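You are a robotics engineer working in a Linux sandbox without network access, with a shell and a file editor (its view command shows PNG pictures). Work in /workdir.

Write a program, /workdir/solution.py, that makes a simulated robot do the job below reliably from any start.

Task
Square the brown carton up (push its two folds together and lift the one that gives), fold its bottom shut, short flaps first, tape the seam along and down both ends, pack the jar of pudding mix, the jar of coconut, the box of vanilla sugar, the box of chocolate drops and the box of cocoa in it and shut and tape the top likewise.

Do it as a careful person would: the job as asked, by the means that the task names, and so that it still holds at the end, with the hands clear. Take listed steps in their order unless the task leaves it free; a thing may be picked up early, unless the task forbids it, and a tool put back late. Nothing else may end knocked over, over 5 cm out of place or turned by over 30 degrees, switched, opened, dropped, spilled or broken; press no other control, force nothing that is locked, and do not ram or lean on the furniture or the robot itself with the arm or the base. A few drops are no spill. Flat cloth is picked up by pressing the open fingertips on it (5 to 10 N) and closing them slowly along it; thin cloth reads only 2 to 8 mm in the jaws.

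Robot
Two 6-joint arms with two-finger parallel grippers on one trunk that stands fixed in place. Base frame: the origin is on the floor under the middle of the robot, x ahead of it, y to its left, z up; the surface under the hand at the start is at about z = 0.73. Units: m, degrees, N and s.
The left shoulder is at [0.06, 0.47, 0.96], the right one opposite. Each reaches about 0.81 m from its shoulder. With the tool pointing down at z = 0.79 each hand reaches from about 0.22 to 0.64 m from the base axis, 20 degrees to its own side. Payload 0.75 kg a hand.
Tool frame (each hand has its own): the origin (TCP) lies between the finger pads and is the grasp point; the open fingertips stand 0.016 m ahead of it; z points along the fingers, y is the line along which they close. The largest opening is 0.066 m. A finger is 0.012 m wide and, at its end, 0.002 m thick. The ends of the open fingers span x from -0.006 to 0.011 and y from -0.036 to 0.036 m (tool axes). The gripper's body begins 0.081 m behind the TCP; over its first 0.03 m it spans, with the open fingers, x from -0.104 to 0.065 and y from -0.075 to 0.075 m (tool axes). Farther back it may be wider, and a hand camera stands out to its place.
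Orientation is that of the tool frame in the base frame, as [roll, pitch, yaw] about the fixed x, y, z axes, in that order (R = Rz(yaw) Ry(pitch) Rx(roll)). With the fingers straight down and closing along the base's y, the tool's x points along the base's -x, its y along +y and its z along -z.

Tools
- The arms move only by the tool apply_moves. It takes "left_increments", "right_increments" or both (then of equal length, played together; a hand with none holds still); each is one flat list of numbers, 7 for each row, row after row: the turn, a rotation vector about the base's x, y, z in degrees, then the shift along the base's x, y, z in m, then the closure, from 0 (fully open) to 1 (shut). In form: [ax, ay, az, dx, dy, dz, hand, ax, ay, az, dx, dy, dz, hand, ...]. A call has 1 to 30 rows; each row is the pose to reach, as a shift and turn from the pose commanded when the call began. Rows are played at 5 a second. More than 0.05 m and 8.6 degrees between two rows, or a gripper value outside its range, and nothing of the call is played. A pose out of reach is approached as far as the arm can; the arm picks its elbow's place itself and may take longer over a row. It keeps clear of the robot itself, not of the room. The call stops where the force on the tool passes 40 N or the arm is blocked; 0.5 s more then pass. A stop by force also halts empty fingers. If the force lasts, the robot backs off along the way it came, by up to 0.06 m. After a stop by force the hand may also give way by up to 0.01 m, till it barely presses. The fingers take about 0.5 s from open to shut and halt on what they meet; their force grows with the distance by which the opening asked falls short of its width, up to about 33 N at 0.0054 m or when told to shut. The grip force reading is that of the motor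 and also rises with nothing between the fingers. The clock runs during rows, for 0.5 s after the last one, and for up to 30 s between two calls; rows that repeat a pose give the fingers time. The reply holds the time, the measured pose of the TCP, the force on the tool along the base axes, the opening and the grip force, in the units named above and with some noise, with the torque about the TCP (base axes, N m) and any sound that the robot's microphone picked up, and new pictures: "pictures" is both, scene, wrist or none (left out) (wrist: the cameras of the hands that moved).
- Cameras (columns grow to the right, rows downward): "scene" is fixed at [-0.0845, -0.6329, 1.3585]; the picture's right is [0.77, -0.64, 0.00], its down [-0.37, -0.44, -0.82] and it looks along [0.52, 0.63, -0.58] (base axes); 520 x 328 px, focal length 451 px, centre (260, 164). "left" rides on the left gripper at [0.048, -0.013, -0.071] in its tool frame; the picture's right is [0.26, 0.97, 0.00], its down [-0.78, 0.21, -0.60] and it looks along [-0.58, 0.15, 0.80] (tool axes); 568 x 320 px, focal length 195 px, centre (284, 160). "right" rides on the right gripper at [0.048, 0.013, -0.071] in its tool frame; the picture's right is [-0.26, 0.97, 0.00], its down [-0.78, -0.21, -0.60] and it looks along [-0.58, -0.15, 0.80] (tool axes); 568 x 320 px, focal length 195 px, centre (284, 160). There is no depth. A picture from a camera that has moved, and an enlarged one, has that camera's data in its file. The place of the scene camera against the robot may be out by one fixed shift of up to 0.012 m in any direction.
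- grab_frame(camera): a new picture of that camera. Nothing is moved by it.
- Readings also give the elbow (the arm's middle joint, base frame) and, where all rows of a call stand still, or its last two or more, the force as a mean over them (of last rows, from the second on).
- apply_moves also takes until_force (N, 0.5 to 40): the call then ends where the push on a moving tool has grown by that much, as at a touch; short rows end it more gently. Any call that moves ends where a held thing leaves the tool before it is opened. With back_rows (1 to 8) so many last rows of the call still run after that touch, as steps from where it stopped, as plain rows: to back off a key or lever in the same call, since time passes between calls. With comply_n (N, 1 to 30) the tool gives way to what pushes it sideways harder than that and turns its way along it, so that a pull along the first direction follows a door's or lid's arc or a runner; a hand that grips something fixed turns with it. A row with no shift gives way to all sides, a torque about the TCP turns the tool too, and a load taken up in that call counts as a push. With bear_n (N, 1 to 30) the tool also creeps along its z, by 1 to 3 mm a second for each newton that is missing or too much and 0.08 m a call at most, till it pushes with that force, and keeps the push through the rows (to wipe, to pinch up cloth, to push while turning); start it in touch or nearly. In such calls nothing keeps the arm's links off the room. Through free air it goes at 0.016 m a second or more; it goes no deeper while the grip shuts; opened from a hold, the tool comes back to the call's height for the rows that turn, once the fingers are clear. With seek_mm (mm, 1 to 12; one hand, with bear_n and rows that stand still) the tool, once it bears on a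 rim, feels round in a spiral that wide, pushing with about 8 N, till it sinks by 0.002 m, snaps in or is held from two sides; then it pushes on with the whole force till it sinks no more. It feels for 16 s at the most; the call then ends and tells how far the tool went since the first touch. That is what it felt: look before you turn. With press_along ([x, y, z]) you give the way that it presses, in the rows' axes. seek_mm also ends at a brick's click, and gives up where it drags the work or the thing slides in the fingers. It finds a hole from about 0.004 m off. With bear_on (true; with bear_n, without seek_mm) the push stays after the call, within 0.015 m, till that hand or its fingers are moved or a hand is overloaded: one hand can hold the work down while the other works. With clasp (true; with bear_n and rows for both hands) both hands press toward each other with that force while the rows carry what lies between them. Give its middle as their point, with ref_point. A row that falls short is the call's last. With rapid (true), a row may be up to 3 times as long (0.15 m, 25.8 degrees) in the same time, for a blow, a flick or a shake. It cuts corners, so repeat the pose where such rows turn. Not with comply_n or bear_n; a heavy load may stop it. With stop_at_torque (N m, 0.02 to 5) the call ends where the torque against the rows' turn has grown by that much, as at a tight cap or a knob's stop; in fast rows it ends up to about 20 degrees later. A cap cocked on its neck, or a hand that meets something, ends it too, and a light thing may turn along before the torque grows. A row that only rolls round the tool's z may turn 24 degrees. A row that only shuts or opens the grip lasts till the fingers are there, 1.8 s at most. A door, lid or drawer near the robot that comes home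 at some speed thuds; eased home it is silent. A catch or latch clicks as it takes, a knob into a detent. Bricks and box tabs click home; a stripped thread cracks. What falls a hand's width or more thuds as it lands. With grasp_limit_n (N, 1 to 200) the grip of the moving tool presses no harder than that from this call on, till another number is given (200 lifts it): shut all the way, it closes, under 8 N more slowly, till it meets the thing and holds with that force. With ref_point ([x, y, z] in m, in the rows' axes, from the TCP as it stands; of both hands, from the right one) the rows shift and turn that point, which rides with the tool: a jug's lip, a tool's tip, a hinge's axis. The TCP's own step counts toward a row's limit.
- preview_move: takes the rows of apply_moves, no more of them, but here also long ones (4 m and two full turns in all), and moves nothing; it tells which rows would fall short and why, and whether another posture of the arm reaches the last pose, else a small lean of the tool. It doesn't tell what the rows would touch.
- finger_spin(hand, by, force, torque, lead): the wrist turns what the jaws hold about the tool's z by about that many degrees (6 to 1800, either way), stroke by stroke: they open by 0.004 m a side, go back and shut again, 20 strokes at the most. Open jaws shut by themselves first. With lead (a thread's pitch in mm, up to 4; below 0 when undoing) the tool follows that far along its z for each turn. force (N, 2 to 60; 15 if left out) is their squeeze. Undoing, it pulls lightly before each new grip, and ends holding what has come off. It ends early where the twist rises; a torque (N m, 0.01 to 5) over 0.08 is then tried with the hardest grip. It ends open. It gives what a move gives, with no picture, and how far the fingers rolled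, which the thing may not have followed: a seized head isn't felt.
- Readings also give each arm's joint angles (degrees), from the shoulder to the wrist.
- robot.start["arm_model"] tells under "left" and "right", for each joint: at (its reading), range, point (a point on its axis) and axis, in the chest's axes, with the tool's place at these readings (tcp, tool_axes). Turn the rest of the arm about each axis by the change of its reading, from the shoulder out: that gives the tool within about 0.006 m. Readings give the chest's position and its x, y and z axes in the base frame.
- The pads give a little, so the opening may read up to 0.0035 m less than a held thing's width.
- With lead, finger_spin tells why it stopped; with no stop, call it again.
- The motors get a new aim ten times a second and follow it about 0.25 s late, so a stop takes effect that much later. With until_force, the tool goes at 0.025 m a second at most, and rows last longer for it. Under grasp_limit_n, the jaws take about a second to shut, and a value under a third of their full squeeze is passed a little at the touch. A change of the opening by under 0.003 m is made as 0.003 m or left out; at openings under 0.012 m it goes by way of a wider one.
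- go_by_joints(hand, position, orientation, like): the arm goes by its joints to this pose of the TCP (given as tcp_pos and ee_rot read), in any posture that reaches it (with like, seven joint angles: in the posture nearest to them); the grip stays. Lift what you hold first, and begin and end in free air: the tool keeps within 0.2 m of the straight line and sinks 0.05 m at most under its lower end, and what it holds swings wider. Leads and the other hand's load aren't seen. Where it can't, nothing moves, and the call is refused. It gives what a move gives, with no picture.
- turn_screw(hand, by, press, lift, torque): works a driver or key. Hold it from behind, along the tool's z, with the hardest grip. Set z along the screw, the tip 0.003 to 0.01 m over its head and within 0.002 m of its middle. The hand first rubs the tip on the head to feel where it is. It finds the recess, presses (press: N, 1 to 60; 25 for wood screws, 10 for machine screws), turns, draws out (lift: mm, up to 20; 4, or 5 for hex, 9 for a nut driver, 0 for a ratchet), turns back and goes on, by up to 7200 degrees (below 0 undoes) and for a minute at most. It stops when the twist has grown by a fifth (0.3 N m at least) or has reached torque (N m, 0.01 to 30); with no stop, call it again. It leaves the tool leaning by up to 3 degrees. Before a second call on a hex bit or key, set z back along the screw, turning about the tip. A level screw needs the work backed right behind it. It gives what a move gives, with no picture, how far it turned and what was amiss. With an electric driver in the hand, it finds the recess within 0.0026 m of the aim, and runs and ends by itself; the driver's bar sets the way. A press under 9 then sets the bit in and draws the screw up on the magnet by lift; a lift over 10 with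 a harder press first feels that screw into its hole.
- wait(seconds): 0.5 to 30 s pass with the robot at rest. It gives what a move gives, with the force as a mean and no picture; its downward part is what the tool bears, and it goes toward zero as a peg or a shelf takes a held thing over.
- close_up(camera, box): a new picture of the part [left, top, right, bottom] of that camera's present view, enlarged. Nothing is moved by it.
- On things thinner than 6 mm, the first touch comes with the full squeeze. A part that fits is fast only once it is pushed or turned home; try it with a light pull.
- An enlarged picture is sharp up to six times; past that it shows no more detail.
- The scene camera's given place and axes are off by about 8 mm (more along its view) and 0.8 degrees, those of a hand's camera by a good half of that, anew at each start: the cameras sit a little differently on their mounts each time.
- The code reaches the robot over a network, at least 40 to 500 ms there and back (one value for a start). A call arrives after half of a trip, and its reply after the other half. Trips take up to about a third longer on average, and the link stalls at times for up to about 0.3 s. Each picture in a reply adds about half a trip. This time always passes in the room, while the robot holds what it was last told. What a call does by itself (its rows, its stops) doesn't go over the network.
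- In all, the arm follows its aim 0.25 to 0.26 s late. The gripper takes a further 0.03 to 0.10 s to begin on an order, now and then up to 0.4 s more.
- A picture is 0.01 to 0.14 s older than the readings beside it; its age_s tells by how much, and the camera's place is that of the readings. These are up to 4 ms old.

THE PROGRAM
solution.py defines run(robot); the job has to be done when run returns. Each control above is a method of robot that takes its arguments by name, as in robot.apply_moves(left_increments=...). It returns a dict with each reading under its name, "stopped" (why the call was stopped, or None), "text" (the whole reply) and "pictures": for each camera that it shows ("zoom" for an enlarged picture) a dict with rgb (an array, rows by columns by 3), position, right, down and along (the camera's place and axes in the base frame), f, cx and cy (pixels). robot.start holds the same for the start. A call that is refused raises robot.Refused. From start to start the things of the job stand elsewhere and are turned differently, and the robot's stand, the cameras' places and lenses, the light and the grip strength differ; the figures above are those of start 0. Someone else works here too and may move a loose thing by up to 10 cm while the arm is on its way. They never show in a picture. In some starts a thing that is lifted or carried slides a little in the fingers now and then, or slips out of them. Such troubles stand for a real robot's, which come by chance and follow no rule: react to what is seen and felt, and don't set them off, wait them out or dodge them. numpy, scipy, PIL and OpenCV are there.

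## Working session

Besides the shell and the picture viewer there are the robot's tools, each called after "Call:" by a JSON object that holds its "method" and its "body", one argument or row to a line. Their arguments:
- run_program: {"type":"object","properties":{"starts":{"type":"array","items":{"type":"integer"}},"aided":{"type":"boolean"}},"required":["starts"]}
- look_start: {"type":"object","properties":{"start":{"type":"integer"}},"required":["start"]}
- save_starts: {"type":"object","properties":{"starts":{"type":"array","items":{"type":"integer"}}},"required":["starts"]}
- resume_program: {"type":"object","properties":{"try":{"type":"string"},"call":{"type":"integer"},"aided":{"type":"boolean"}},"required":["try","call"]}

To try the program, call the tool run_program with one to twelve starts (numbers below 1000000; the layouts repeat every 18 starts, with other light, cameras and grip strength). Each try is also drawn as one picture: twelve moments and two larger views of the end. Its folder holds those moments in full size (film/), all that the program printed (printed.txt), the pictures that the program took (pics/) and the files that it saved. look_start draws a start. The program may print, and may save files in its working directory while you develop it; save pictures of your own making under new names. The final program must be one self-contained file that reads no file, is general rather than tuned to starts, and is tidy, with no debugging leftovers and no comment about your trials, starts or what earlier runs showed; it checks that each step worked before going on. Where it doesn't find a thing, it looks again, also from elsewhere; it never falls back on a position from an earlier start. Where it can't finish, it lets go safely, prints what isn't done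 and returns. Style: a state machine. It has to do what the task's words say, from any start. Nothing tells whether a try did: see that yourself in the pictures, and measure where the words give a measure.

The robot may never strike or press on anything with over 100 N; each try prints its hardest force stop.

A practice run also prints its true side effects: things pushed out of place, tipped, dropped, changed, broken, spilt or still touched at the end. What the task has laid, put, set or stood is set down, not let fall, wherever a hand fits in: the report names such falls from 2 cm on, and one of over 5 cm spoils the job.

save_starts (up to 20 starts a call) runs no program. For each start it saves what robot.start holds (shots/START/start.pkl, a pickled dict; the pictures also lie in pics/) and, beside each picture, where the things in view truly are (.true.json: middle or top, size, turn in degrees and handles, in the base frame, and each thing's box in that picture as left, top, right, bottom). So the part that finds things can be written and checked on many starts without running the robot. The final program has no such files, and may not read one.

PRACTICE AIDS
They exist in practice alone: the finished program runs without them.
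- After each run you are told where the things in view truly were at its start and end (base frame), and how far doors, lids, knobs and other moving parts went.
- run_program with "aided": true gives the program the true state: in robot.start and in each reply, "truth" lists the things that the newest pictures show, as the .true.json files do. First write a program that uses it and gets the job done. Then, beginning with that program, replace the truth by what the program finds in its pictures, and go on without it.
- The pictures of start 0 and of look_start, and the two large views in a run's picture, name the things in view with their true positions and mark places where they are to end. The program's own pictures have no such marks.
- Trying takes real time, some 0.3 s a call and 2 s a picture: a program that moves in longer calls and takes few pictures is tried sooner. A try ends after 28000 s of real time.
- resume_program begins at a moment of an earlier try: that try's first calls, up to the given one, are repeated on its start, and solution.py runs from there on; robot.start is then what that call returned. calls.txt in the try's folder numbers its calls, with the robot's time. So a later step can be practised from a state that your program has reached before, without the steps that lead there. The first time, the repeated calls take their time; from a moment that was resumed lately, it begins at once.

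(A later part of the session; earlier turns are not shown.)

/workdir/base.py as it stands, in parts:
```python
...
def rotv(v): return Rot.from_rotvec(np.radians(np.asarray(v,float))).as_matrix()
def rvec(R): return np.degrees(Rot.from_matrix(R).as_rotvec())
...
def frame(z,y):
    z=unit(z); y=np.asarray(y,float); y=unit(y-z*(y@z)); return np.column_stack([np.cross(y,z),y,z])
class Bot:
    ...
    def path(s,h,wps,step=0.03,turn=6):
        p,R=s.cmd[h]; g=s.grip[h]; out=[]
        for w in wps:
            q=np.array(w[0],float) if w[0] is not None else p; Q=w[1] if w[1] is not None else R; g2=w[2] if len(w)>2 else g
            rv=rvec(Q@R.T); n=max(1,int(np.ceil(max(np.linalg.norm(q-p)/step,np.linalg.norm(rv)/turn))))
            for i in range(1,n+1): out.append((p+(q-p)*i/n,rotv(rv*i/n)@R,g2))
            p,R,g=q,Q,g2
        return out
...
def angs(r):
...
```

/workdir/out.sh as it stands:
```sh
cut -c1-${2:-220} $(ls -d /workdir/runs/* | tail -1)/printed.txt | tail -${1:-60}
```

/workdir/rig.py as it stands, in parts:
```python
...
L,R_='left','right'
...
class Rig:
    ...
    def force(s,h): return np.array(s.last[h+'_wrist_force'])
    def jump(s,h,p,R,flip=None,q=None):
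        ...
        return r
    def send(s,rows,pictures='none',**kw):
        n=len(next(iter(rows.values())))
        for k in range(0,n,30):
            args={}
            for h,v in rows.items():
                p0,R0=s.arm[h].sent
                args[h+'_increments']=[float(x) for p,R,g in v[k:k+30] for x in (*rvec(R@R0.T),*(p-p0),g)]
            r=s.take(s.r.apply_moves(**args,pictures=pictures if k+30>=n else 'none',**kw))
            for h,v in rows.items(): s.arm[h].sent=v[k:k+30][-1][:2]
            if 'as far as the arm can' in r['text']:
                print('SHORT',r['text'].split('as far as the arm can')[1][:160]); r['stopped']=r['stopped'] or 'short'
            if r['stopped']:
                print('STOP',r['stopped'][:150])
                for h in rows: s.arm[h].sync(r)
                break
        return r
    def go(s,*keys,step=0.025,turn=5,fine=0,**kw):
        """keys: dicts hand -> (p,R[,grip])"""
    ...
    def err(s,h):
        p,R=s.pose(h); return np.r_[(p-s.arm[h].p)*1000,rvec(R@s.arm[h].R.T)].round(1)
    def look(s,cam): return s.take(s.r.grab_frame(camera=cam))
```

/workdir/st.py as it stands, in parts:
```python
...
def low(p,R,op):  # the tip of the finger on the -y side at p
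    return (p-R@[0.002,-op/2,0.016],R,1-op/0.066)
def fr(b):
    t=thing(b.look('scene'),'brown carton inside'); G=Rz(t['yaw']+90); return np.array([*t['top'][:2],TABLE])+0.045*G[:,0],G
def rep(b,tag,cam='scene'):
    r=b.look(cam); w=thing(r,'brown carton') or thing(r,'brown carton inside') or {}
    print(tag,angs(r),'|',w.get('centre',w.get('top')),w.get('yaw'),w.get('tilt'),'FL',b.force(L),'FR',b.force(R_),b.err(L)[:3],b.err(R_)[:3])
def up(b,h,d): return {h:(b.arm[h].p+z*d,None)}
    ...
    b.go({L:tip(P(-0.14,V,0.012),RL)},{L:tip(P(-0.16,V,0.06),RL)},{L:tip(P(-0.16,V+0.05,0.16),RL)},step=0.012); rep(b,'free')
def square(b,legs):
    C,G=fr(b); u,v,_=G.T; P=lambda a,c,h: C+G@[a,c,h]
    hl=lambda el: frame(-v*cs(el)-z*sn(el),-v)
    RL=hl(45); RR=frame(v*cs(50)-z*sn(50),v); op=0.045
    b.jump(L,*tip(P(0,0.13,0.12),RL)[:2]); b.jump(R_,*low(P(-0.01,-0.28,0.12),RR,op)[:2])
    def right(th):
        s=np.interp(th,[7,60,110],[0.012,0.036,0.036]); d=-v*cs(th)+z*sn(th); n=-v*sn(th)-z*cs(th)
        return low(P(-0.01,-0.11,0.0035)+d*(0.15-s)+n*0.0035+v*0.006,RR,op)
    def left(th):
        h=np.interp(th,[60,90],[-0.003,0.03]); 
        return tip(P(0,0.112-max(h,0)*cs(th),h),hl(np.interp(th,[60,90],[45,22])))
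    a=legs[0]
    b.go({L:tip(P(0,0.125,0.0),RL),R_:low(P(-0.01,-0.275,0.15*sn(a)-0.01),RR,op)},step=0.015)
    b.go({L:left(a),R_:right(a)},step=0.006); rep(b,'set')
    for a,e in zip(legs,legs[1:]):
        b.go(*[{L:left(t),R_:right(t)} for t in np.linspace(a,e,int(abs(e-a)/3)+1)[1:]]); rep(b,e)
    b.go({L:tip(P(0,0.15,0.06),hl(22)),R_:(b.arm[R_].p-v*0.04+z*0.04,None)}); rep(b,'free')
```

View /workdir/runs/039_start15/film.png

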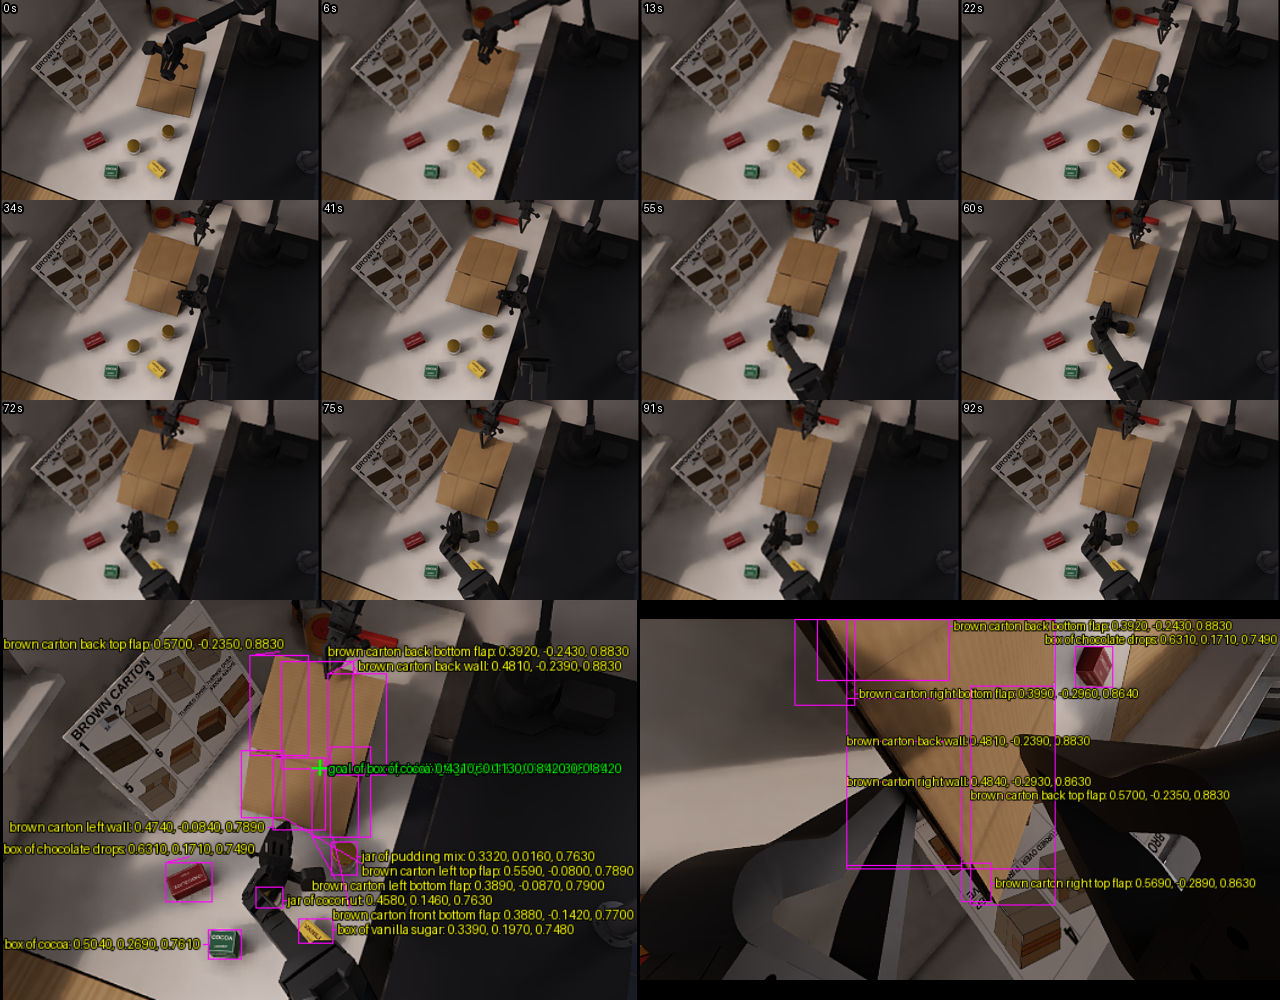

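```bash
cd /workdir; sh out.sh 40 200 | head -12; cat runs/039_start15/calls.txt | cut -c1-70 | sed -n 18,32p
```

```text
dragged w=2.0 | [0.402, -0.162, 0.808] -90.0 None FL [0.9 0.5 0.7] FR [ 0.   0.1 -7.7] [-0.1  0.  -0.2] [-1.  -0.9 -2.4]
dz 0.004663535149365794
over 0.0035999999999999366
push 0.0034999999999999476
MARGIN ('left', array([ 74.3428,  68.5255,  43.2367, -33.2236,  48.5049,   7.0472]), array([ 0.316 , -0.1398,  0.7375]))
pin 0.0026999999999999247
under w=2.0 | [0.41, -0.17, 0.809] -90.0 None FL [-5.5 19.4 14. ] FR [ 7.2 -9.2 -9.9] [ 4.2 -5.1 13.7] [ 1.7 -4.6  0.6]
30 bB=-1.9 fB=2.2 lB=-0.4 w=29.1 | [0.409, -0.164, 0.809] -89.0 None FL [  3.3 -12.6  12.2] FR [  6.8 -15.9  -3.3] [ 6.9 -4.5 13.6] [ 2.7 -9.3  2.3]
40 bB=-1.8 fB=3.1 lB=-0.6 w=39.9 | [0.408, -0.164, 0.809] -89.0 None FL [ 2.5 -7.5 12. ] FR [  6.  -14.   -1.7] [ 7.1 -4.4 13.6] [ 0.7 -8.   2.9]
50 bB=-1.2 fB=3.7 lB=-0.6 w=52.0 | [0.407, -0.164, 0.809] -89.0 None FL [ 2.3 -5.2 12.3] FR [-1.3 -4.1 -7.9] [ 7.1 -4.4 13.6] [-1.7 -3.1  0.8]
back bB=-1.3 lB=-0.6 w=17.4 | [0.412, -0.164, 0.809] -89.0 None FL [ 1.8 -2.6 12.7] FR [-0.2  2.6 -9.5] [ 7.  -4.6 13.7] [-1.6 -0.8  0.3]
MARGIN ('left', array([ 74.9099,  68.0283,  42.3916, -32.7717,  49.9188,   6.6679]), array([ 0.311 , -0.1433,  0.7467]))
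18 33.6 s grab_frame
19 35.8 s apply_moves
20 36.2 s grab_frame
21 41.0 s apply_moves
22 41.4 s grab_frame
23 46.0 s apply_moves
24 46.4 s grab_frame
25 47.1 s grab_frame
26 50.4 s go_by_joints
27 51.9 s go_by_joints
28 54.7 s apply_moves
29 57.0 s apply_moves
30 57.5 s grab_frame
31 59.8 s apply_moves
32 60.3 s grab_frame
```

```bash
cd /workdir
python3 - <<'EOF'
s=open('/workdir/st.py').read()
i=s.index('def square')
s=s[:i]+'''def square(b,legs):
    C,G=fr(b); u,v,_=G.T; P=lambda a,c,h: C+G@[a,c,h]
    hl=lambda el: frame(-v*cs(el)-z*sn(el),v)
    RL=hl(52); RR=frame(v*cs(72)-z*sn(72),v)
    b.jump(L,*tip(P(0,0.13,0.12),RL)[:2]); b.jump(R_,*low(P(0,-0.28,0.12),RR,0.066)[:2])
    def right(th):
        top=0.007+0.15*sn(th); s=0.02
        y=-0.11-0.15*cs(th)-0.0035*sn(th)+s/np.tan(np.radians(max(th,72)))
        return low(P(0,y+np.interp(th,[15,30,90,110],[0.005,0.012,0.006,0.003]),top-s+np.interp(th,[60,90],[0.0,-0.012])),RR,0.066)
    def left(th):
        k=np.interp(th,[92,100],[0,1])
        return tip(P(0,0.111+0.05*k,-0.003+0.02*k),RL)
    a=legs[0]
    b.go({L:tip(P(0,0.125,0.0),RL),R_:low(P(0,-0.272,0.15*sn(a)-0.013),RR,0.066)},step=0.015)
    b.go({L:left(a),R_:right(a)},step=0.006); rep(b,'set')
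    for a,e in zip(legs,legs[1:]):
        b.go(*[{L:left(t),R_:right(t)} for t in np.linspace(a,e,int(abs(e-a)/3)+1)[1:]]); rep(b,e)
    b.go({L:tip(P(0,0.17,0.1),RL),R_:(b.arm[R_].p-v*0.02+z*0.04,None)},{R_:(b.arm[R_].p-v*0.08+z*0.08,None)}); rep(b,'free')
'''
open('/workdir/st.py','w').write(s)
EOF
cat > solution.py <<'EOF'
import sys; sys.path.insert(0,'/workdir')
from st import *
def run(robot):
    b=Rig(robot)
    square(b,[17,35,60,80,92,105,115,125,100])
    b.r.wait(seconds=10); rep(b,'later')
EOF
```

```text
(no output)
```

Call:
{"method": "resume_program", "body": {
  "try": "runs/039_start15",
  "call": 24,
  "aided": true
}}

```text
start 15: the program ran to its end; ended at 93 s after 26 calls; force stops 0; side effects: none; picture: runs/040_start15/film.png
truly, at the start (base frame, m): jar of pudding mix middle [0.342, 0.039, 0.763], turned -177.0 degrees; brown carton inside top [0.366, -0.17, 0.808], turned -85.0 degrees; jar of coconut middle [0.458, 0.146, 0.763], turned 45.0 degrees; box of vanilla sugar middle [0.339, 0.197, 0.748], turned 158.0 degrees; box of chocolate drops middle [0.631, 0.171, 0.749], turned 46.0 degrees; box of cocoa middle [0.504, 0.269, 0.761], turned -164.0 degrees; brown carton left wall middle [0.407, -0.131, 0.738], turned to 2.0 degrees (shut 90.0, open 0.0); brown carton left bottom flap middle [0.322, -0.139, 0.738], turned to 0.0 degrees (shut 90.0, open 0.0); brown carton front bottom flap middle [0.322, -0.174, 0.732], turned to 0.0 degrees (shut 90.0, open 0.0); brown carton left top flap middle [0.491, -0.123, 0.738], turned to 0.0 degrees (shut 90.0, open 0.0); brown carton front top flap middle [0.499, -0.158, 0.732], turned to 0.0 degrees (shut 90.0, open 0.0); brown carton back wall middle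 [0.423, -0.315, 0.741], turned to 178.0 degrees (shut 90.0, open 0.0); brown carton back bottom flap middle [0.335, -0.323, 0.741], turned to 0.0 degrees (shut 90.0, open 0.0); brown carton back top flap middle [0.512, -0.307, 0.741], turned to 0.0 degrees (shut 90.0, open 0.0); carton leaflet middle [0.797, -0.151, 0.863], turned -103.0 degrees
truly, at the end (base frame, m): jar of pudding mix middle [0.342, 0.039, 0.763], turned -177.0 degrees; jar of coconut middle [0.46, 0.172, 0.763], turned 51.0 degrees; box of chocolate drops middle [0.631, 0.171, 0.749], turned 46.0 degrees; box of cocoa middle [0.504, 0.269, 0.761], turned -164.0 degrees; brown carton left wall middle [0.454, -0.079, 0.808], turned to 81.6 degrees (shut 90.0, open 0.0); brown carton back wall middle [0.457, -0.202, 0.884], turned to 98.4 degrees (shut 90.0, open 0.0); brown carton left top flap middle [0.539, -0.077, 0.808], turned to 0.0 degrees (shut 90.0, open 0.0); brown carton left bottom flap middle [0.37, -0.081, 0.808], turned to -0.6 degrees (shut 90.0, open 0.0); brown carton right wall middle [0.46, -0.303, 0.808], turned to 81.6 degrees (shut 90.0, open 0.0); brown carton back bottom flap middle [0.369, -0.204, 0.885], turned to -1.2 degrees (shut 90.0, open 0.0); brown carton back top flap middle [0.546, -0.2, 0.884], turned to 0.0 degrees (shut 90.0, open 0.0); brown carton right bottom flap middle [0.375, -0.304, 0.808], turned to 1.1 degrees (shut 90.0, open 0.0); brown carton right top flap middle [0.545, -0.301, 0.807], turned to 0.0 degrees (shut 90.0, open 0.0); brown carton front bottom flap middle [0.368, -0.183, 0.732], turned to 0.0 degrees (shut 90.0, open 0.0); red tape gun middle [0.534, -0.572, 0.759], turned 0.0 degrees; carton leaflet middle [0.797, -0.151, 0.863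], turned -103.0 degrees
truly, parts that move: brown carton left wall turns from 90 (shut) to 0 (open) degrees: 2 at the start, 2 to 135 on the way, 81.6 at the end; brown carton left bottom flap turns from 90 (shut) to 0 (open) degrees: 0 at the start, -0.6 to 0 on the way, -0.6 at the end; brown carton front bottom flap turns from 90 (shut) to 0 (open) degrees: 0 at the start, -0.1 to 3.7 on the way, 0 at the end; brown carton left top flap turns from 90 (shut) to 0 (open) degrees: 0 at the start, 0 to 0 on the way, 0 at the end; brown carton front top flap turns from 90 (shut) to 0 (open) degrees: 0 at the start, 0 to 0.2 on the way, 0.2 at the end; brown carton back wall turns from 90 (shut) to 0 (open) degrees: 178 at the start, 45 to 178 on the way, 98.4 at the end; brown carton back bottom flap turns from 90 (shut) to 0 (open) degrees: 0 at the start, -1.9 to 0 on the way, -1.2 at the end; brown carton back top flap turns from 90 (shut) to 0 (open) degrees: 0 at the start, 0 to 0 on the way, 0 at the end
set bB=-1.3 lB=-0.6 w=17.1 | [0.409, -0.159, 0.808] -88.0 None FL [-17.6  21.7  11.5] FR [-11.1  -5.5   5.9] [ 0.9  1.7 -0.5] [-0.7 -2.6 -0.2]
35 bB=-1.3 lB=-0.6 w=35.3 | [0.41, -0.159, 0.808] -88.0 None FL [-13.3  16.1  10.1] FR [-2.2 -7.3 -5.2] [ 1.5  1.  -0.5] [ 1.4 -8.3  0.3]
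60 bB=-1.3 lB=-0.6 w=61.1 | [0.41, -0.16, 0.809] -88.0 None FL [-11.2  15.5  10.1] FR [-0.6 -5.  -5.2] [ 1.8  0.9 -0.6] [ 2.2 -5.6  0.4]
80 bB=-1.3 lB=-0.6 w=81.3 | [0.411, -0.162, 0.809] -88.0 None FL [-9.3 13.3  9.1] FR [-10.9  -9.2   9.2] [ 1.9  0.9 -0.6] [ 3.1 -5.1  7.3]
92 bB=-1.3 lB=-0.6 w=89.6 | [0.415, -0.162, 0.809] -87.0 None FL [-3.   7.8  4. ] FR [-14.3 -18.   15. ] [ 2.3  1.1 -0.4] [  7.3 -11.3  11. ]
105 bB=-1.3 lB=-0.6 w=105.6 | [0.415, -0.16, 0.808] -87.0 None FL [ 16.2 -13.7  -8.4] FR [-8.7 -6.   8.4] [ -1.7   1.5 -11.4] [ 5.7  0.2 10.4]
115 bB=-1.2 lB=-0.6 rB=1.1 w=114.9 | [0.418, -0.161, 0.81] -89.0 None FL [12.6 -6.  -8.9] FR [-10.2 -10.5  12.4] [  4.4   8.8 -11.5] [ 7.2 -2.7 11.8]
125 bB=-1.2 lB=-0.6 rB=1.1 w=135.0 | [0.42, -0.191, 0.819] -89.0 None FL [ 12.4   0.6 -10. ] FR [-11.8 -19.5  14.5] [  9.3  14.6 -12.4] [  9.3 -13.5   8.6]
100 bB=-1.2 lB=-0.6 rB=1.1 w=115.0 | [0.411, -0.187, 0.808] -89.0 None FL [ 15.  -13.2  -9.3] FR [14.1  7.2 -3.7] [  0.1   4.8 -10.7] [-1.8  0.4 -1.3]
free bB=-1.2 lB=-0.6 w=81.6 | [0.412, -0.181, 0.808] -89.0 None FL [ 11.2 -10.1  -7. ] FR [ 7.7  4.1 -4.6] [ -3.    2.5 -12.7] [-1.2 -1.8 -3. ]
later bB=-1.2 lB=-0.6 w=81.6 | [0.412, -0.181, 0.808] -89.0 None FL [ 11.2 -10.1  -7. ] FR [ 7.7  4.1 -4.6] [ -3.    2.5 -12.7] [-1.2 -1.8 -3. ]
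```

```bash
cd /workdir; cat >> st.py <<'EOF'
def overbend(b,th0,th1,hold):
    C,G=fr(b); u,v,_=G.T; P=lambda a,c,h: C+G@[a,c,h]
    RR=frame(v*cs(72)-z*sn(72),v)
    def right(th,dz):
        top=0.007+0.15*sn(th); s=0.02
        y=-0.11-0.15*cs(th)-0.0035*sn(th)+s/np.tan(np.radians(max(th,72)))
        return {R_:low(P(0,y,top-s+dz),RR,0.066)}
    b.go(right(th0-4,0.03)); b.go(right(th0-2,0),right(th0,-0.012),*[right(t,-0.014) for t in np.arange(th0+2,th1+1,3)],step=0.008); rep(b,th1)
    if hold: b.r.wait(seconds=hold); rep(b,'held')
    b.go(*[right(t,-0.005) for t in np.arange(th1,85,-4)],right(80,0.01),right(78,0.04)); rep(b,'free')
EOF
cat > solution.py <<'EOF'
import sys; sys.path.insert(0,'/workdir')
from st import *
def run(robot):
    b=Rig(robot)
    b.go(up(b,L,0.1))
    overbend(b,82,120,0)
    overbend(b,82,130,0)
    overbend(b,82,130,20)
    overbend(b,82,138,20)
EOF
```

```text
(no output)
```

Call:
{"method": "resume_program", "body": {
  "try": "runs/040_start15",
  "call": 50,
  "aided": true
}}

```text
start 15: the program crashed; ended at 93 s after 1 calls; force stops 0; side effects: none; picture: runs/041_start15/film.png
truly, at the start (base frame, m): jar of pudding mix middle [0.342, 0.039, 0.763], turned -177.0 degrees; brown carton inside top [0.366, -0.17, 0.808], turned -85.0 degrees; jar of coconut middle [0.458, 0.146, 0.763], turned 45.0 degrees; box of vanilla sugar middle [0.339, 0.197, 0.748], turned 158.0 degrees; box of chocolate drops middle [0.631, 0.171, 0.749], turned 46.0 degrees; box of cocoa middle [0.504, 0.269, 0.761], turned -164.0 degrees; brown carton left wall middle [0.407, -0.131, 0.738], turned to 2.0 degrees (shut 90.0, open 0.0); brown carton left bottom flap middle [0.322, -0.139, 0.738], turned to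 0.0 degrees (shut 90.0, open 0.0); brown carton front bottom flap middle [0.322, -0.174, 0.732], turned to 0.0 degrees (shut 90.0, open 0.0); brown carton left top flap middle [0.491, -0.123, 0.738], turned to 0.0 degrees (shut 90.0, open 0.0); brown carton front top flap middle [0.499, -0.158, 0.732], turned to 0.0 degrees (shut 90.0, open 0.0); brown carton back wall middle [0.423, -0.315, 0.741], turned to 178.0 degrees (shut 90.0, open 0.0); brown carton back bottom flap middle [0.335, -0.323, 0.741], turned to 0.0 degrees (shut 90.0, open 0.0); brown carton back top flap middle [0.512, -0.307, 0.741], turned to 0.0 degrees (shut 90.0, open 0.0); carton leaflet middle [0.797, -0.151, 0.863], turned -103.0 degrees
truly, at the end (base frame, m): jar of pudding mix middle [0.342, 0.039, 0.763], turned -177.0 degrees; brown carton inside top [0.412, -0.181, 0.808], turned -89.0 degrees; jar of coconut middle [0.46, 0.172, 0.763], turned 51.0 degrees; box of chocolate drops middle [0.631, 0.171, 0.749], turned 46.0 degrees; box of cocoa middle [0.504, 0.269, 0.761], turned -164.0 degrees; brown carton left wall middle [0.454, -0.079, 0.808], turned to 81.6 degrees (shut 90.0, open 0.0); brown carton back wall middle [0.457, -0.202, 0.884], turned to 98.4 degrees (shut 90.0, open 0.0); brown carton left top flap middle [0.539, -0.077, 0.808], turned to 0.0 degrees (shut 90.0, open 0.0); brown carton left bottom flap middle [0.37, -0.081, 0.808], turned to -0.6 degrees (shut 90.0, open 0.0); brown carton right wall middle [0.46, -0.303, 0.808], turned to 81.6 degrees (shut 90.0, open 0.0); brown carton back bottom flap middle [0.369, -0.204, 0.885], turned to -1.2 degrees (shut 90.0, open 0.0); brown carton back top flap middle [0.546, -0.2, 0.884], turned to 0.0 degrees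 (shut 90.0, open 0.0); brown carton right bottom flap middle [0.375, -0.304, 0.808], turned to 1.1 degrees (shut 90.0, open 0.0); brown carton right top flap middle [0.545, -0.301, 0.807], turned to 0.0 degrees (shut 90.0, open 0.0); brown carton front bottom flap middle [0.368, -0.183, 0.732], turned to 0.0 degrees (shut 90.0, open 0.0); red tape gun middle [0.534, -0.572, 0.759], turned 0.0 degrees
truly, parts that move: brown carton left wall turns from 90 (shut) to 0 (open) degrees: 2 at the start, 2 to 135 on the way, 81.6 at the end; brown carton left bottom flap turns from 90 (shut) to 0 (open) degrees: 0 at the start, -0.6 to 0 on the way, -0.6 at the end; brown carton front bottom flap turns from 90 (shut) to 0 (open) degrees: 0 at the start, 0 to 0 on the way, 0 at the end; brown carton left top flap turns from 90 (shut) to 0 (open) degrees: 0 at the start, 0 to 0 on the way, 0 at the end; brown carton front top flap turns from 90 (shut) to 0 (open) degrees: 0 at the start, 0 to 0.2 on the way, 0.2 at the end; brown carton back wall turns from 90 (shut) to 0 (open) degrees: 178 at the start, 45 to 178 on the way, 98.4 at the end; brown carton back bottom flap turns from 90 (shut) to 0 (open) degrees: 0 at the start, -1.3 to 0 on the way, -1.2 at the end; brown carton back top flap turns from 90 (shut) to 0 (open) degrees: 0 at the start, 0 to 0 on the way, 0 at the end
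Traceback (most recent call last):
  File "solution.py", line 5, in run
    b.go(up(b,L,0.1))
    ~~~~^^^^^^^^^^^^^
  File "/workdir/rig.py", line 63, in go
    r=s.send(rows,**({**kw,'pictures':'none'} if fine else kw))
  File "/workdir/rig.py", line 36, in send
    r=s.take(s.r.apply_moves(**args,pictures=pictures if k+30>=n else 'none',**kw))
             ~~~~~~~~~~~~~~~^^^^^^^^^^^^^^^^^^^^^^^^^^^^^^^^^^^^^^^^^^^^^^^^^^^^^^
Refused: row 1 steps farther than a row can; nothing moved
```

```bash
cd /workdir; python3 - <<'EOF'
s=open('rig.py').read()
s=s.replace("""    def send(s,rows,pictures='none',**kw):
        n=len(next(iter(rows.values())))
""","""    def split(s,rows):
        out={h:[] for h in rows}; at={h:s.arm[h].sent for h in rows}
        for i in range(len(next(iter(rows.values())))):
            d={h:(v[i][0]-at[h][0],rvec(v[i][1]@at[h][1].T)) for h,v in rows.items()}
            n=int(max(max(np.linalg.norm(dp)/0.048,np.linalg.norm(rv)/8.3) for dp,rv in d.values()))+1
            for h,(dp,rv) in d.items():
                out[h]+=[(at[h][0]+dp*k/n,rotv(rv*k/n)@at[h][1],rows[h][i][2]) for k in range(1,n+1)]; at[h]=rows[h][i][:2]
        return out
    def send(s,rows,pictures='none',**kw):
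        rows=s.split(rows); n=len(next(iter(rows.values())))
""")
open('rig.py','w').write(s)
EOF
```

```text
(no output)
```

Call:
{"method": "resume_program", "body": {
  "try": "runs/040_start15",
  "call": 50,
  "aided": true
}}

```text
start 15: the program crashed; ended at 96 s after 2 calls; force stops 0; side effects: none; picture: runs/042_start15/film.png
truly, at the start (base frame, m): jar of pudding mix middle [0.342, 0.039, 0.763], turned -177.0 degrees; brown carton inside top [0.366, -0.17, 0.808], turned -85.0 degrees; jar of coconut middle [0.458, 0.146, 0.763], turned 45.0 degrees; box of vanilla sugar middle [0.339, 0.197, 0.748], turned 158.0 degrees; box of chocolate drops middle [0.631, 0.171, 0.749], turned 46.0 degrees; box of cocoa middle [0.504, 0.269, 0.761], turned -164.0 degrees; brown carton left wall middle [0.407, -0.131, 0.738], turned to 2.0 degrees (shut 90.0, open 0.0); brown carton left bottom flap middle [0.322, -0.139, 0.738], turned to 0.0 degrees (shut 90.0, open 0.0); brown carton front bottom flap middle [0.322, -0.174, 0.732], turned to 0.0 degrees (shut 90.0, open 0.0); brown carton left top flap middle [0.491, -0.123, 0.738], turned to 0.0 degrees (shut 90.0, open 0.0); brown carton front top flap middle [0.499, -0.158, 0.732], turned to 0.0 degrees (shut 90.0, open 0.0); brown carton back wall middle [0.423, -0.315, 0.741], turned to 178.0 degrees (shut 90.0, open 0.0); brown carton back bottom flap middle [0.335, -0.323, 0.741], turned to 0.0 degrees (shut 90.0, open 0.0); brown carton back top flap middle [0.512, -0.307, 0.741], turned to 0.0 degrees (shut 90.0, open 0.0); carton leaflet middle [0.797, -0.151, 0.863], turned -103.0 degrees
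truly, at the end (base frame, m): jar of pudding mix middle [0.342, 0.039, 0.763], turned -177.0 degrees; jar of coconut middle [0.46, 0.172, 0.763], turned 51.0 degrees; box of chocolate drops middle [0.631, 0.171, 0.749], turned 46.0 degrees; box of cocoa middle [0.504, 0.269, 0.761], turned -164.0 degrees; brown carton back wall middle [0.457, -0.202, 0.884], turned to 98.4 degrees (shut 90.0, open 0.0); brown carton right wall middle [0.46, -0.303, 0.808], turned to 81.6 degrees (shut 90.0, open 0.0); brown carton back bottom flap middle [0.369, -0.204, 0.885], turned to -1.2 degrees (shut 90.0, open 0.0); brown carton back top flap middle [0.546, -0.2, 0.884], turned to 0.0 degrees (shut 90.0, open 0.0); brown carton right bottom flap middle [0.375, -0.304, 0.808], turned to 1.1 degrees (shut 90.0, open 0.0); brown carton right top flap middle [0.545, -0.301, 0.807], turned to 0.0 degrees (shut 90.0, open 0.0); brown carton left wall middle [0.454, -0.079, 0.808], turned to 81.6 degrees (shut 90.0, open 0.0); brown carton left top flap middle [0.539, -0.077, 0.808], turned to 0.0 degrees (shut 90.0, open 0.0); brown carton left bottom flap middle [0.37, -0.081, 0.808], turned to -0.6 degrees (shut 90.0, open 0.0); brown carton front bottom flap middle [0.368, -0.183, 0.732], turned to 0.0 degrees (shut 90.0, open 0.0); red tape gun middle [0.534, -0.572, 0.759], turned 0.0 degrees; carton leaflet middle [0.797, -0.151, 0.863], turned -103.0 degrees
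truly, parts that move: brown carton left wall turns from 90 (shut) to 0 (open) degrees: 2 at the start, 2 to 81.6 on the way, 81.6 at the end; brown carton left bottom flap turns from 90 (shut) to 0 (open) degrees: 0 at the start, -0.6 to 0 on the way, -0.6 at the end; brown carton front bottom flap turns from 90 (shut) to 0 (open) degrees: 0 at the start, 0 to 0 on the way, 0 at the end; brown carton left top flap turns from 90 (shut) to 0 (open) degrees: 0 at the start, 0 to 0 on the way, 0 at the end; brown carton front top flap turns from 90 (shut) to 0 (open) degrees: 0 at the start, 0 to 0 on the way, 0 at the end; brown carton back wall turns from 90 (shut) to 0 (open) degrees: 178 at the start, 98.4 to 178 on the way, 98.4 at the end; brown carton back bottom flap turns from 90 (shut) to 0 (open) degrees: 0 at the start, -1.2 to 0 on the way, -1.2 at the end; brown carton back top flap turns from 90 (shut) to 0 (open) degrees: 0 at the start, 0 to 0 on the way, 0 at the end
Traceback (most recent call last):
  File "solution.py", line 6, in run
    overbend(b,82,120,0)
    ~~~~~~~~^^^^^^^^^^^^
  File "/workdir/st.py", line 51, in overbend
    C,G=fr(b); u,v,_=G.T; P=lambda a,c,h: C+G@[a,c,h]
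        ~~^^^
  File "/workdir/st.py", line 6, in fr
    t=thing(b.look('scene'),'brown carton inside'); G=Rz(t['yaw']+90); return np.array([*t['top'][:2],TABLE])+0.045*G[:,0],G
                                                         ~^^^^^^^
TypeError: 'NoneType' object is not subscriptable
```

```bash
cd /workdir; python3 - <<'EOF'
s=open('st.py').read()
i=s.index('def fr(b)'); j=s.index('def up(')
s=s[:i]+'''def model(th):
    d=np.array([0,-cs(th),sn(th)]); n=np.array([0,sn(th),cs(th)]); h=np.array([0,0,0.0035]); V=np.array([0,0.11,0])
    return {'front':(h/2,-Z,0.0505),'back':(h*1.5+0.15*d,Z,0.0505),'left':(h+V+0.075*d+0.00175*n,n,0.047),'right':(h-V+0.075*d-0.00175*n,-n,0.047)}
TH=[2.]
def true_pose(r):
    T={t['name'][13:]:t for t in r['truth'] if t['name'].startswith('brown carton ') and 'now' in t}
    for k in ('left wall','right wall','back wall'):
        if k in T: TH[0]=180-T[k]['now'] if k=='back wall' else T[k]['now']
    M=model(TH[0]); A=[]; B=[]; U=np.array([1.,0,0])
    for k,t in T.items():
        w=k.split(); c,n,e=M[w[0]]
        if w[1]=='wall': A.append(c); B.append(t['centre']); continue
        sg=1 if w[1]=='top' else -1
        A+=[c+sg*e*U,c+sg*(e+0.0375*cs(t['now']))*U-n*0.0375*sn(t['now'])]; B+=[t['pivot'],t['centre']]
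    A=np.array(A); B=np.array(B); G=Rot.align_vectors(B-B.mean(0),A-A.mean(0))[0].as_matrix()
    return B.mean(0)-G@A.mean(0),G
def fr(b):
    C,G=true_pose(b.look('scene')); C[2]=TABLE; return C,Rz(np.degrees(np.arctan2(G[1,0],G[0,0])))
def rep(b,tag,cam='scene'):
    r=b.look(cam)
    try: C,G=true_pose(r); M=C+G@(model(TH[0])['front'][0]+model(TH[0])['back'][0])/2; s=f'mid {M.round(3)} u {G[:,0].round(2)} v {G[:,1].round(2)}'
    except Exception: s=''
    print(tag,angs(r),'|',s,'FL',b.force(L).round(),'FR',b.force(R_).round(),b.err(L)[:3].round(),b.err(R_)[:3].round())
'''+s[j:]
open('st.py','w').write(s)
EOF
```

```text
(no output)
```

Call:
{"method": "resume_program", "body": {
  "try": "runs/040_start15",
  "call": 50,
  "aided": true
}}

```text
start 15: the program ran to its end; ended at 188 s after 29 calls; force stops 0; side effects: none; picture: runs/043_start15/film.png
truly, at the start (base frame, m): jar of pudding mix middle [0.342, 0.039, 0.763], turned -177.0 degrees; brown carton inside top [0.366, -0.17, 0.808], turned -85.0 degrees; jar of coconut middle [0.458, 0.146, 0.763], turned 45.0 degrees; box of vanilla sugar middle [0.339, 0.197, 0.748], turned 158.0 degrees; box of chocolate drops middle [0.631, 0.171, 0.749], turned 46.0 degrees; box of cocoa middle [0.504, 0.269, 0.761], turned -164.0 degrees; brown carton left wall middle [0.407, -0.131, 0.738], turned to 2.0 degrees (shut 90.0, open 0.0); brown carton left bottom flap middle [0.322, -0.139, 0.738], turned to 0.0 degrees (shut 90.0, open 0.0); brown carton front bottom flap middle [0.322, -0.174, 0.732], turned to 0.0 degrees (shut 90.0, open 0.0); brown carton left top flap middle [0.491, -0.123, 0.738], turned to 0.0 degrees (shut 90.0, open 0.0); brown carton front top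 flap middle [0.499, -0.158, 0.732], turned to 0.0 degrees (shut 90.0, open 0.0); brown carton back wall middle [0.423, -0.315, 0.741], turned to 178.0 degrees (shut 90.0, open 0.0); brown carton back bottom flap middle [0.335, -0.323, 0.741], turned to 0.0 degrees (shut 90.0, open 0.0); brown carton back top flap middle [0.512, -0.307, 0.741], turned to 0.0 degrees (shut 90.0, open 0.0); carton leaflet middle [0.797, -0.151, 0.863], turned -103.0 degrees
truly, at the end (base frame, m): jar of pudding mix middle [0.342, 0.056, 0.763], turned -175.0 degrees; jar of coconut middle [0.46, 0.172, 0.763], turned 51.0 degrees; box of chocolate drops middle [0.631, 0.171, 0.749], turned 46.0 degrees; box of cocoa middle [0.504, 0.269, 0.761], turned -164.0 degrees; brown carton back wall middle [0.459, -0.143, 0.885], turned to 87.2 degrees (shut 90.0, open 0.0); brown carton right wall middle [0.463, -0.259, 0.809], turned to 92.8 degrees (shut 90.0, open 0.0); brown carton back top flap middle [0.547, -0.14, 0.885], turned to 0.0 degrees (shut 90.0, open 0.0); brown carton back bottom flap middle [0.37, -0.147, 0.886], turned to -1.1 degrees (shut 90.0, open 0.0); brown carton right top flap middle [0.548, -0.256, 0.808], turned to 0.0 degrees (shut 90.0, open 0.0); brown carton right bottom flap middle [0.378, -0.261, 0.808], turned to 1.0 degrees (shut 90.0, open 0.0); brown carton left wall middle [0.455, -0.035, 0.809], turned to 92.8 degrees (shut 90.0, open 0.0); brown carton left top flap middle [0.54, -0.032, 0.809], turned to -0.0 degrees (shut 90.0, open 0.0); brown carton left bottom flap middle [0.37, -0.039, 0.809], turned to 1.3 degrees (shut 90.0, open 0.0); brown carton front bottom flap middle [0.37, -0.154, 0.732], turned to 0.0 degrees (shut 90.0, open 0.0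); carton leaflet middle [0.797, -0.151, 0.863], turned -103.0 degrees; red tape gun middle [0.534, -0.572, 0.759], turned 0.0 degrees
truly, parts that move: brown carton left wall turns from 90 (shut) to 0 (open) degrees: 2 at the start, 2 to 135 on the way, 92.8 at the end; brown carton left bottom flap turns from 90 (shut) to 0 (open) degrees: 0 at the start, -0.6 to 3.3 on the way, 1.3 at the end; brown carton front bottom flap turns from 90 (shut) to 0 (open) degrees: 0 at the start, 0 to 0 on the way, 0 at the end; brown carton left top flap turns from 90 (shut) to 0 (open) degrees: 0 at the start, 0 to 0 on the way, -0 at the end; brown carton front top flap turns from 90 (shut) to 0 (open) degrees: 0 at the start, 0 to 0 on the way, 0 at the end; brown carton back wall turns from 90 (shut) to 0 (open) degrees: 178 at the start, 45 to 178 on the way, 87.2 at the end; brown carton back bottom flap turns from 90 (shut) to 0 (open) degrees: 0 at the start, -1.2 to 0 on the way, -1.1 at the end; brown carton back top flap turns from 90 (shut) to 0 (open) degrees: 0 at the start, 0 to 0 on the way, 0 at the end
120 bB=-1.2 lB=-0.6 rB=1.1 w=117.5 | mid [ 0.46  -0.141  0.8  ] u [ 1.    0.02 -0.  ] v [-0.02  1.   -0.  ] FL [ 2. -2. -6.] FR [-5. -5.  4.] [ 5. -2. 25.] [ 4.  1. 20.]
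free bB=-1.2 lB=-0.6 rB=1.1 w=81.6 | mid [ 0.459 -0.177  0.808] u [ 1.    0.01 -0.  ] v [-0.01  1.   -0.  ] FL [ 4. -4. -5.] FR [ 1.  1. -9.] [ 6. -2. 26.] [ 0. -0. 13.]
130 bB=-1.2 lB=-0.6 rB=1.1 w=125.8 | mid [ 0.462 -0.118  0.794] u [ 1.  0. -0.] v [-0.  1. -0.] FL [ 5. -4. -2.] FR [-10.  -8.   2.] [ 6. -2. 29.] [ 3. -2. 18.]
free bB=-1.2 lB=-0.6 rB=1.1 w=81.6 | mid [ 0.46  -0.167  0.808] u [ 1. -0. -0.] v [0. 1. 0.] FL [ 5. -5. -3.] FR [ 1.  1. -8.] [ 6. -2. 30.] [ 0. -2. 14.]
FAR right [0.0046 0.0106 0.0358]
130 bB=-1.2 lB=3.1 rB=1.1 w=109.8 | mid [ 0.463 -0.082  0.804] u [ 1.  0. -0.] v [-0.  1.  0.] FL [ 4. -4. -2.] FR [-9. -3. 16.] [ 6. -2. 32.] [ 5. 11. 36.]
held bB=-1.1 lB=2.9 rB=1.1 w=111.7 | mid [ 0.464 -0.082  0.803] u [ 1.    0.01 -0.  ] v [-0.01  1.    0.  ] FL [ 4. -4. -2.] FR [-9. -3. 16.] [ 6. -2. 32.] [ 5. 11. 36.]
free bB=-1.1 lB=1.4 rB=1.1 w=81.6 | mid [ 0.461 -0.133  0.808] u [ 1.    0.01 -0.  ] v [-0.01  1.    0.  ] FL [ 2. -2. -1.] FR [ 0.  1. -8.] [ 6. -2. 36.] [ 2. -0. 13.]
FAR right [ 0.01   -0.0009  0.0392]
138 bB=-1.1 lB=3.1 rB=1.1 w=135.0 | mid [ 0.467 -0.086  0.786] u [ 1.    0.04 -0.  ] v [-0.04  1.   -0.  ] FL [ 3. -2. -0.] FR [-12. -14.  20.] [ 7. -2. 36.] [10. -1. 39.]
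held bB=-1.1 lB=3.3 rB=1.0 w=135.0 | mid [ 0.468 -0.083  0.786] u [ 1.    0.04 -0.  ] v [-0.04  1.   -0.  ] FL [ 3. -2. -0.] FR [-12. -14.  20.] [ 7. -2. 36.] [10. -1. 39.]
free bB=-1.1 lB=1.3 rB=1.0 w=92.8 | mid [ 0.459 -0.147  0.809] u [ 1.    0.04 -0.  ] v [-0.04  1.    0.  ] FL [ 2. -1. -1.] FR [ 0.  1. -8.] [ 7. -2. 38.] [ 1. -1. 13.]
```

```bash
cd /workdir
cat >> st.py <<'EOF'
def stand(b,S,yaw):
    C,G=fr(b); u,v,_=G.T; P=lambda a,c,h: C+G@[a,c,h]
    vm=-0.15*cs(TH[0]); R0=frame(u,-z); p0=P(-0.10,vm,0.1555)
    q=ik(R_,p0-u*0.06,R0,np.array([70,0,130,90,80,0.])); print(q)
    b.go(up(b,R_,0.1)); b.jump(R_,p0-u*0.06+z*0.06,R0,q=ik(R_,p0-u*0.06+z*0.06,R0,q))
    b.go({R_:(p0-u*0.06,R0,0.3)},{R_:(p0,R0),'step':0.015},fine=1); b.go({R_:(None,None,1),'rows':3}); print('open',b.last['right_opening'])
    y0=np.degrees(np.arctan2(u[1],u[0])); p1=S+Rz(yaw)@[0.077,0,0]; keys=[]
    for a in np.arange(5,91,5):
        k=a/90; p=p0+(p1-p0)*k; p[2]=TABLE+0.2255*sn(a)+0.1555*cs(a)+0.015
        keys.append({R_:(p,Rz((yaw-y0)*k)@rotv(v*a)@R0)})
    b.go(*keys[:9]); rep(b,'half'); b.go(*keys[9:]); rep(b,'hang')
    b.go(up(b,R_,-0.017),step=0.005); rep(b,'down'); b.go({R_:(None,None,0.4),'rows':3},up(b,R_,0.06)); rep(b,'stood')
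def seat(b):
    """centre on the table and axes (x along the seam) of the standing carton"""
    C,G=true_pose(b.look('scene')); M=C+G@(model(TH[0])['front'][0]+model(TH[0])['back'][0])/2
    a=np.degrees(np.arctan2(G[1,1],G[0,1])); a=(a+45)%180-45
    return np.array([M[0],M[1],TABLE]),Rz(a)
def shorts(b,legs,H=0.1725):
    S,G=seat(b); t=G[:,0]; side={L:1,R_:-1}
    def pose(h,f,r=0.052):
        e=side[h]*t; d=-e*sn(f)+z*cs(f); n=e*cs(f)+z*sn(f)
        el=np.interp(f,[0,90,135],[45,55,62])
        return tip(S+e*0.11+z*H+d*r+n*0.005,frame(-e*cs(el)-z*sn(el),e*side[h]))
    for h in side:
        p,R,g=pose(h,-25); b.jump(h,p+z*0.06,R)
    b.go({h:pose(h,-25) for h in side}); a=-25
    for e,hold in legs:
        b.go(*[{h:pose(h,f) for h in side} for f in np.linspace(a,e,int(abs(e-a)/8)+2)[1:]]); a=e
        if hold: b.r.wait(seconds=hold)
        rep(b,e)
EOF
cat > solution.py <<'EOF'
import sys; sys.path.insert(0,'/workdir')
from st import *
def run(robot):
    b=Rig(robot)
    b.jump(L,[0.3,0.2,1.05],DOWN)
    stand(b,np.array([0.44,-0.10,TABLE]),0)
    shorts(b,[(45,0),(-10,0),(90,0),(20,0),(90,10),(20,0),(135,0),(30,0),(135,10),(30,0)])
EOF
python3 - <<'EOF'
import sys; sys.path.insert(0,'/workdir')
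from st import *
u=np.array([1.,0,0]);v=np.array([0,1.,0])
for sg in (1,-1):
  for a in (0,30,60,90):
    R=rotv(v*a)@frame(u,sg*z); p=np.array([0.36+0.157*a/90,-0.15+0.05*a/90,TABLE+0.2255*sn(a)+0.1555*cs(a)+0.015])
    print(sg,a,ik(R_,p,R,flip=0),ik(R_,p,R,flip=1))
EOF
```

```text
1 0 [  72.5971   33.7737  122.9183 -106.0589   83.2036 -112.3482] [ 72.5971  33.7737 122.9183  73.9411 -83.2036  67.6518]
1 30 [  61.9497   11.9775  107.7473  -73.0951   53.0172 -163.6239] [ 61.9497  11.9775 107.7473 106.9049 -53.0172  16.3761]
1 60 [ 49.216   21.9257  72.8376 -24.366   66.5848 145.3135] [ 49.216   21.9257  72.8376 155.634  -66.5848 -34.6865]
1 90 None None
-1 0 [  72.5971   33.7737  122.9183 -106.0589   83.2036   67.6518] [  72.5971   33.7737  122.9183   73.9411  -83.2036 -112.3482]
-1 30 [ 61.9497  11.9775 107.7473 -73.0951  53.0172  16.3761] [  61.9497   11.9775  107.7473  106.9049  -53.0172 -163.6239]
-1 60 [ 49.216   21.9257  72.8376 -24.366   66.5848 -34.6865] [ 49.216   21.9257  72.8376 155.634  -66.5848 145.3135]
-1 90 None None
```

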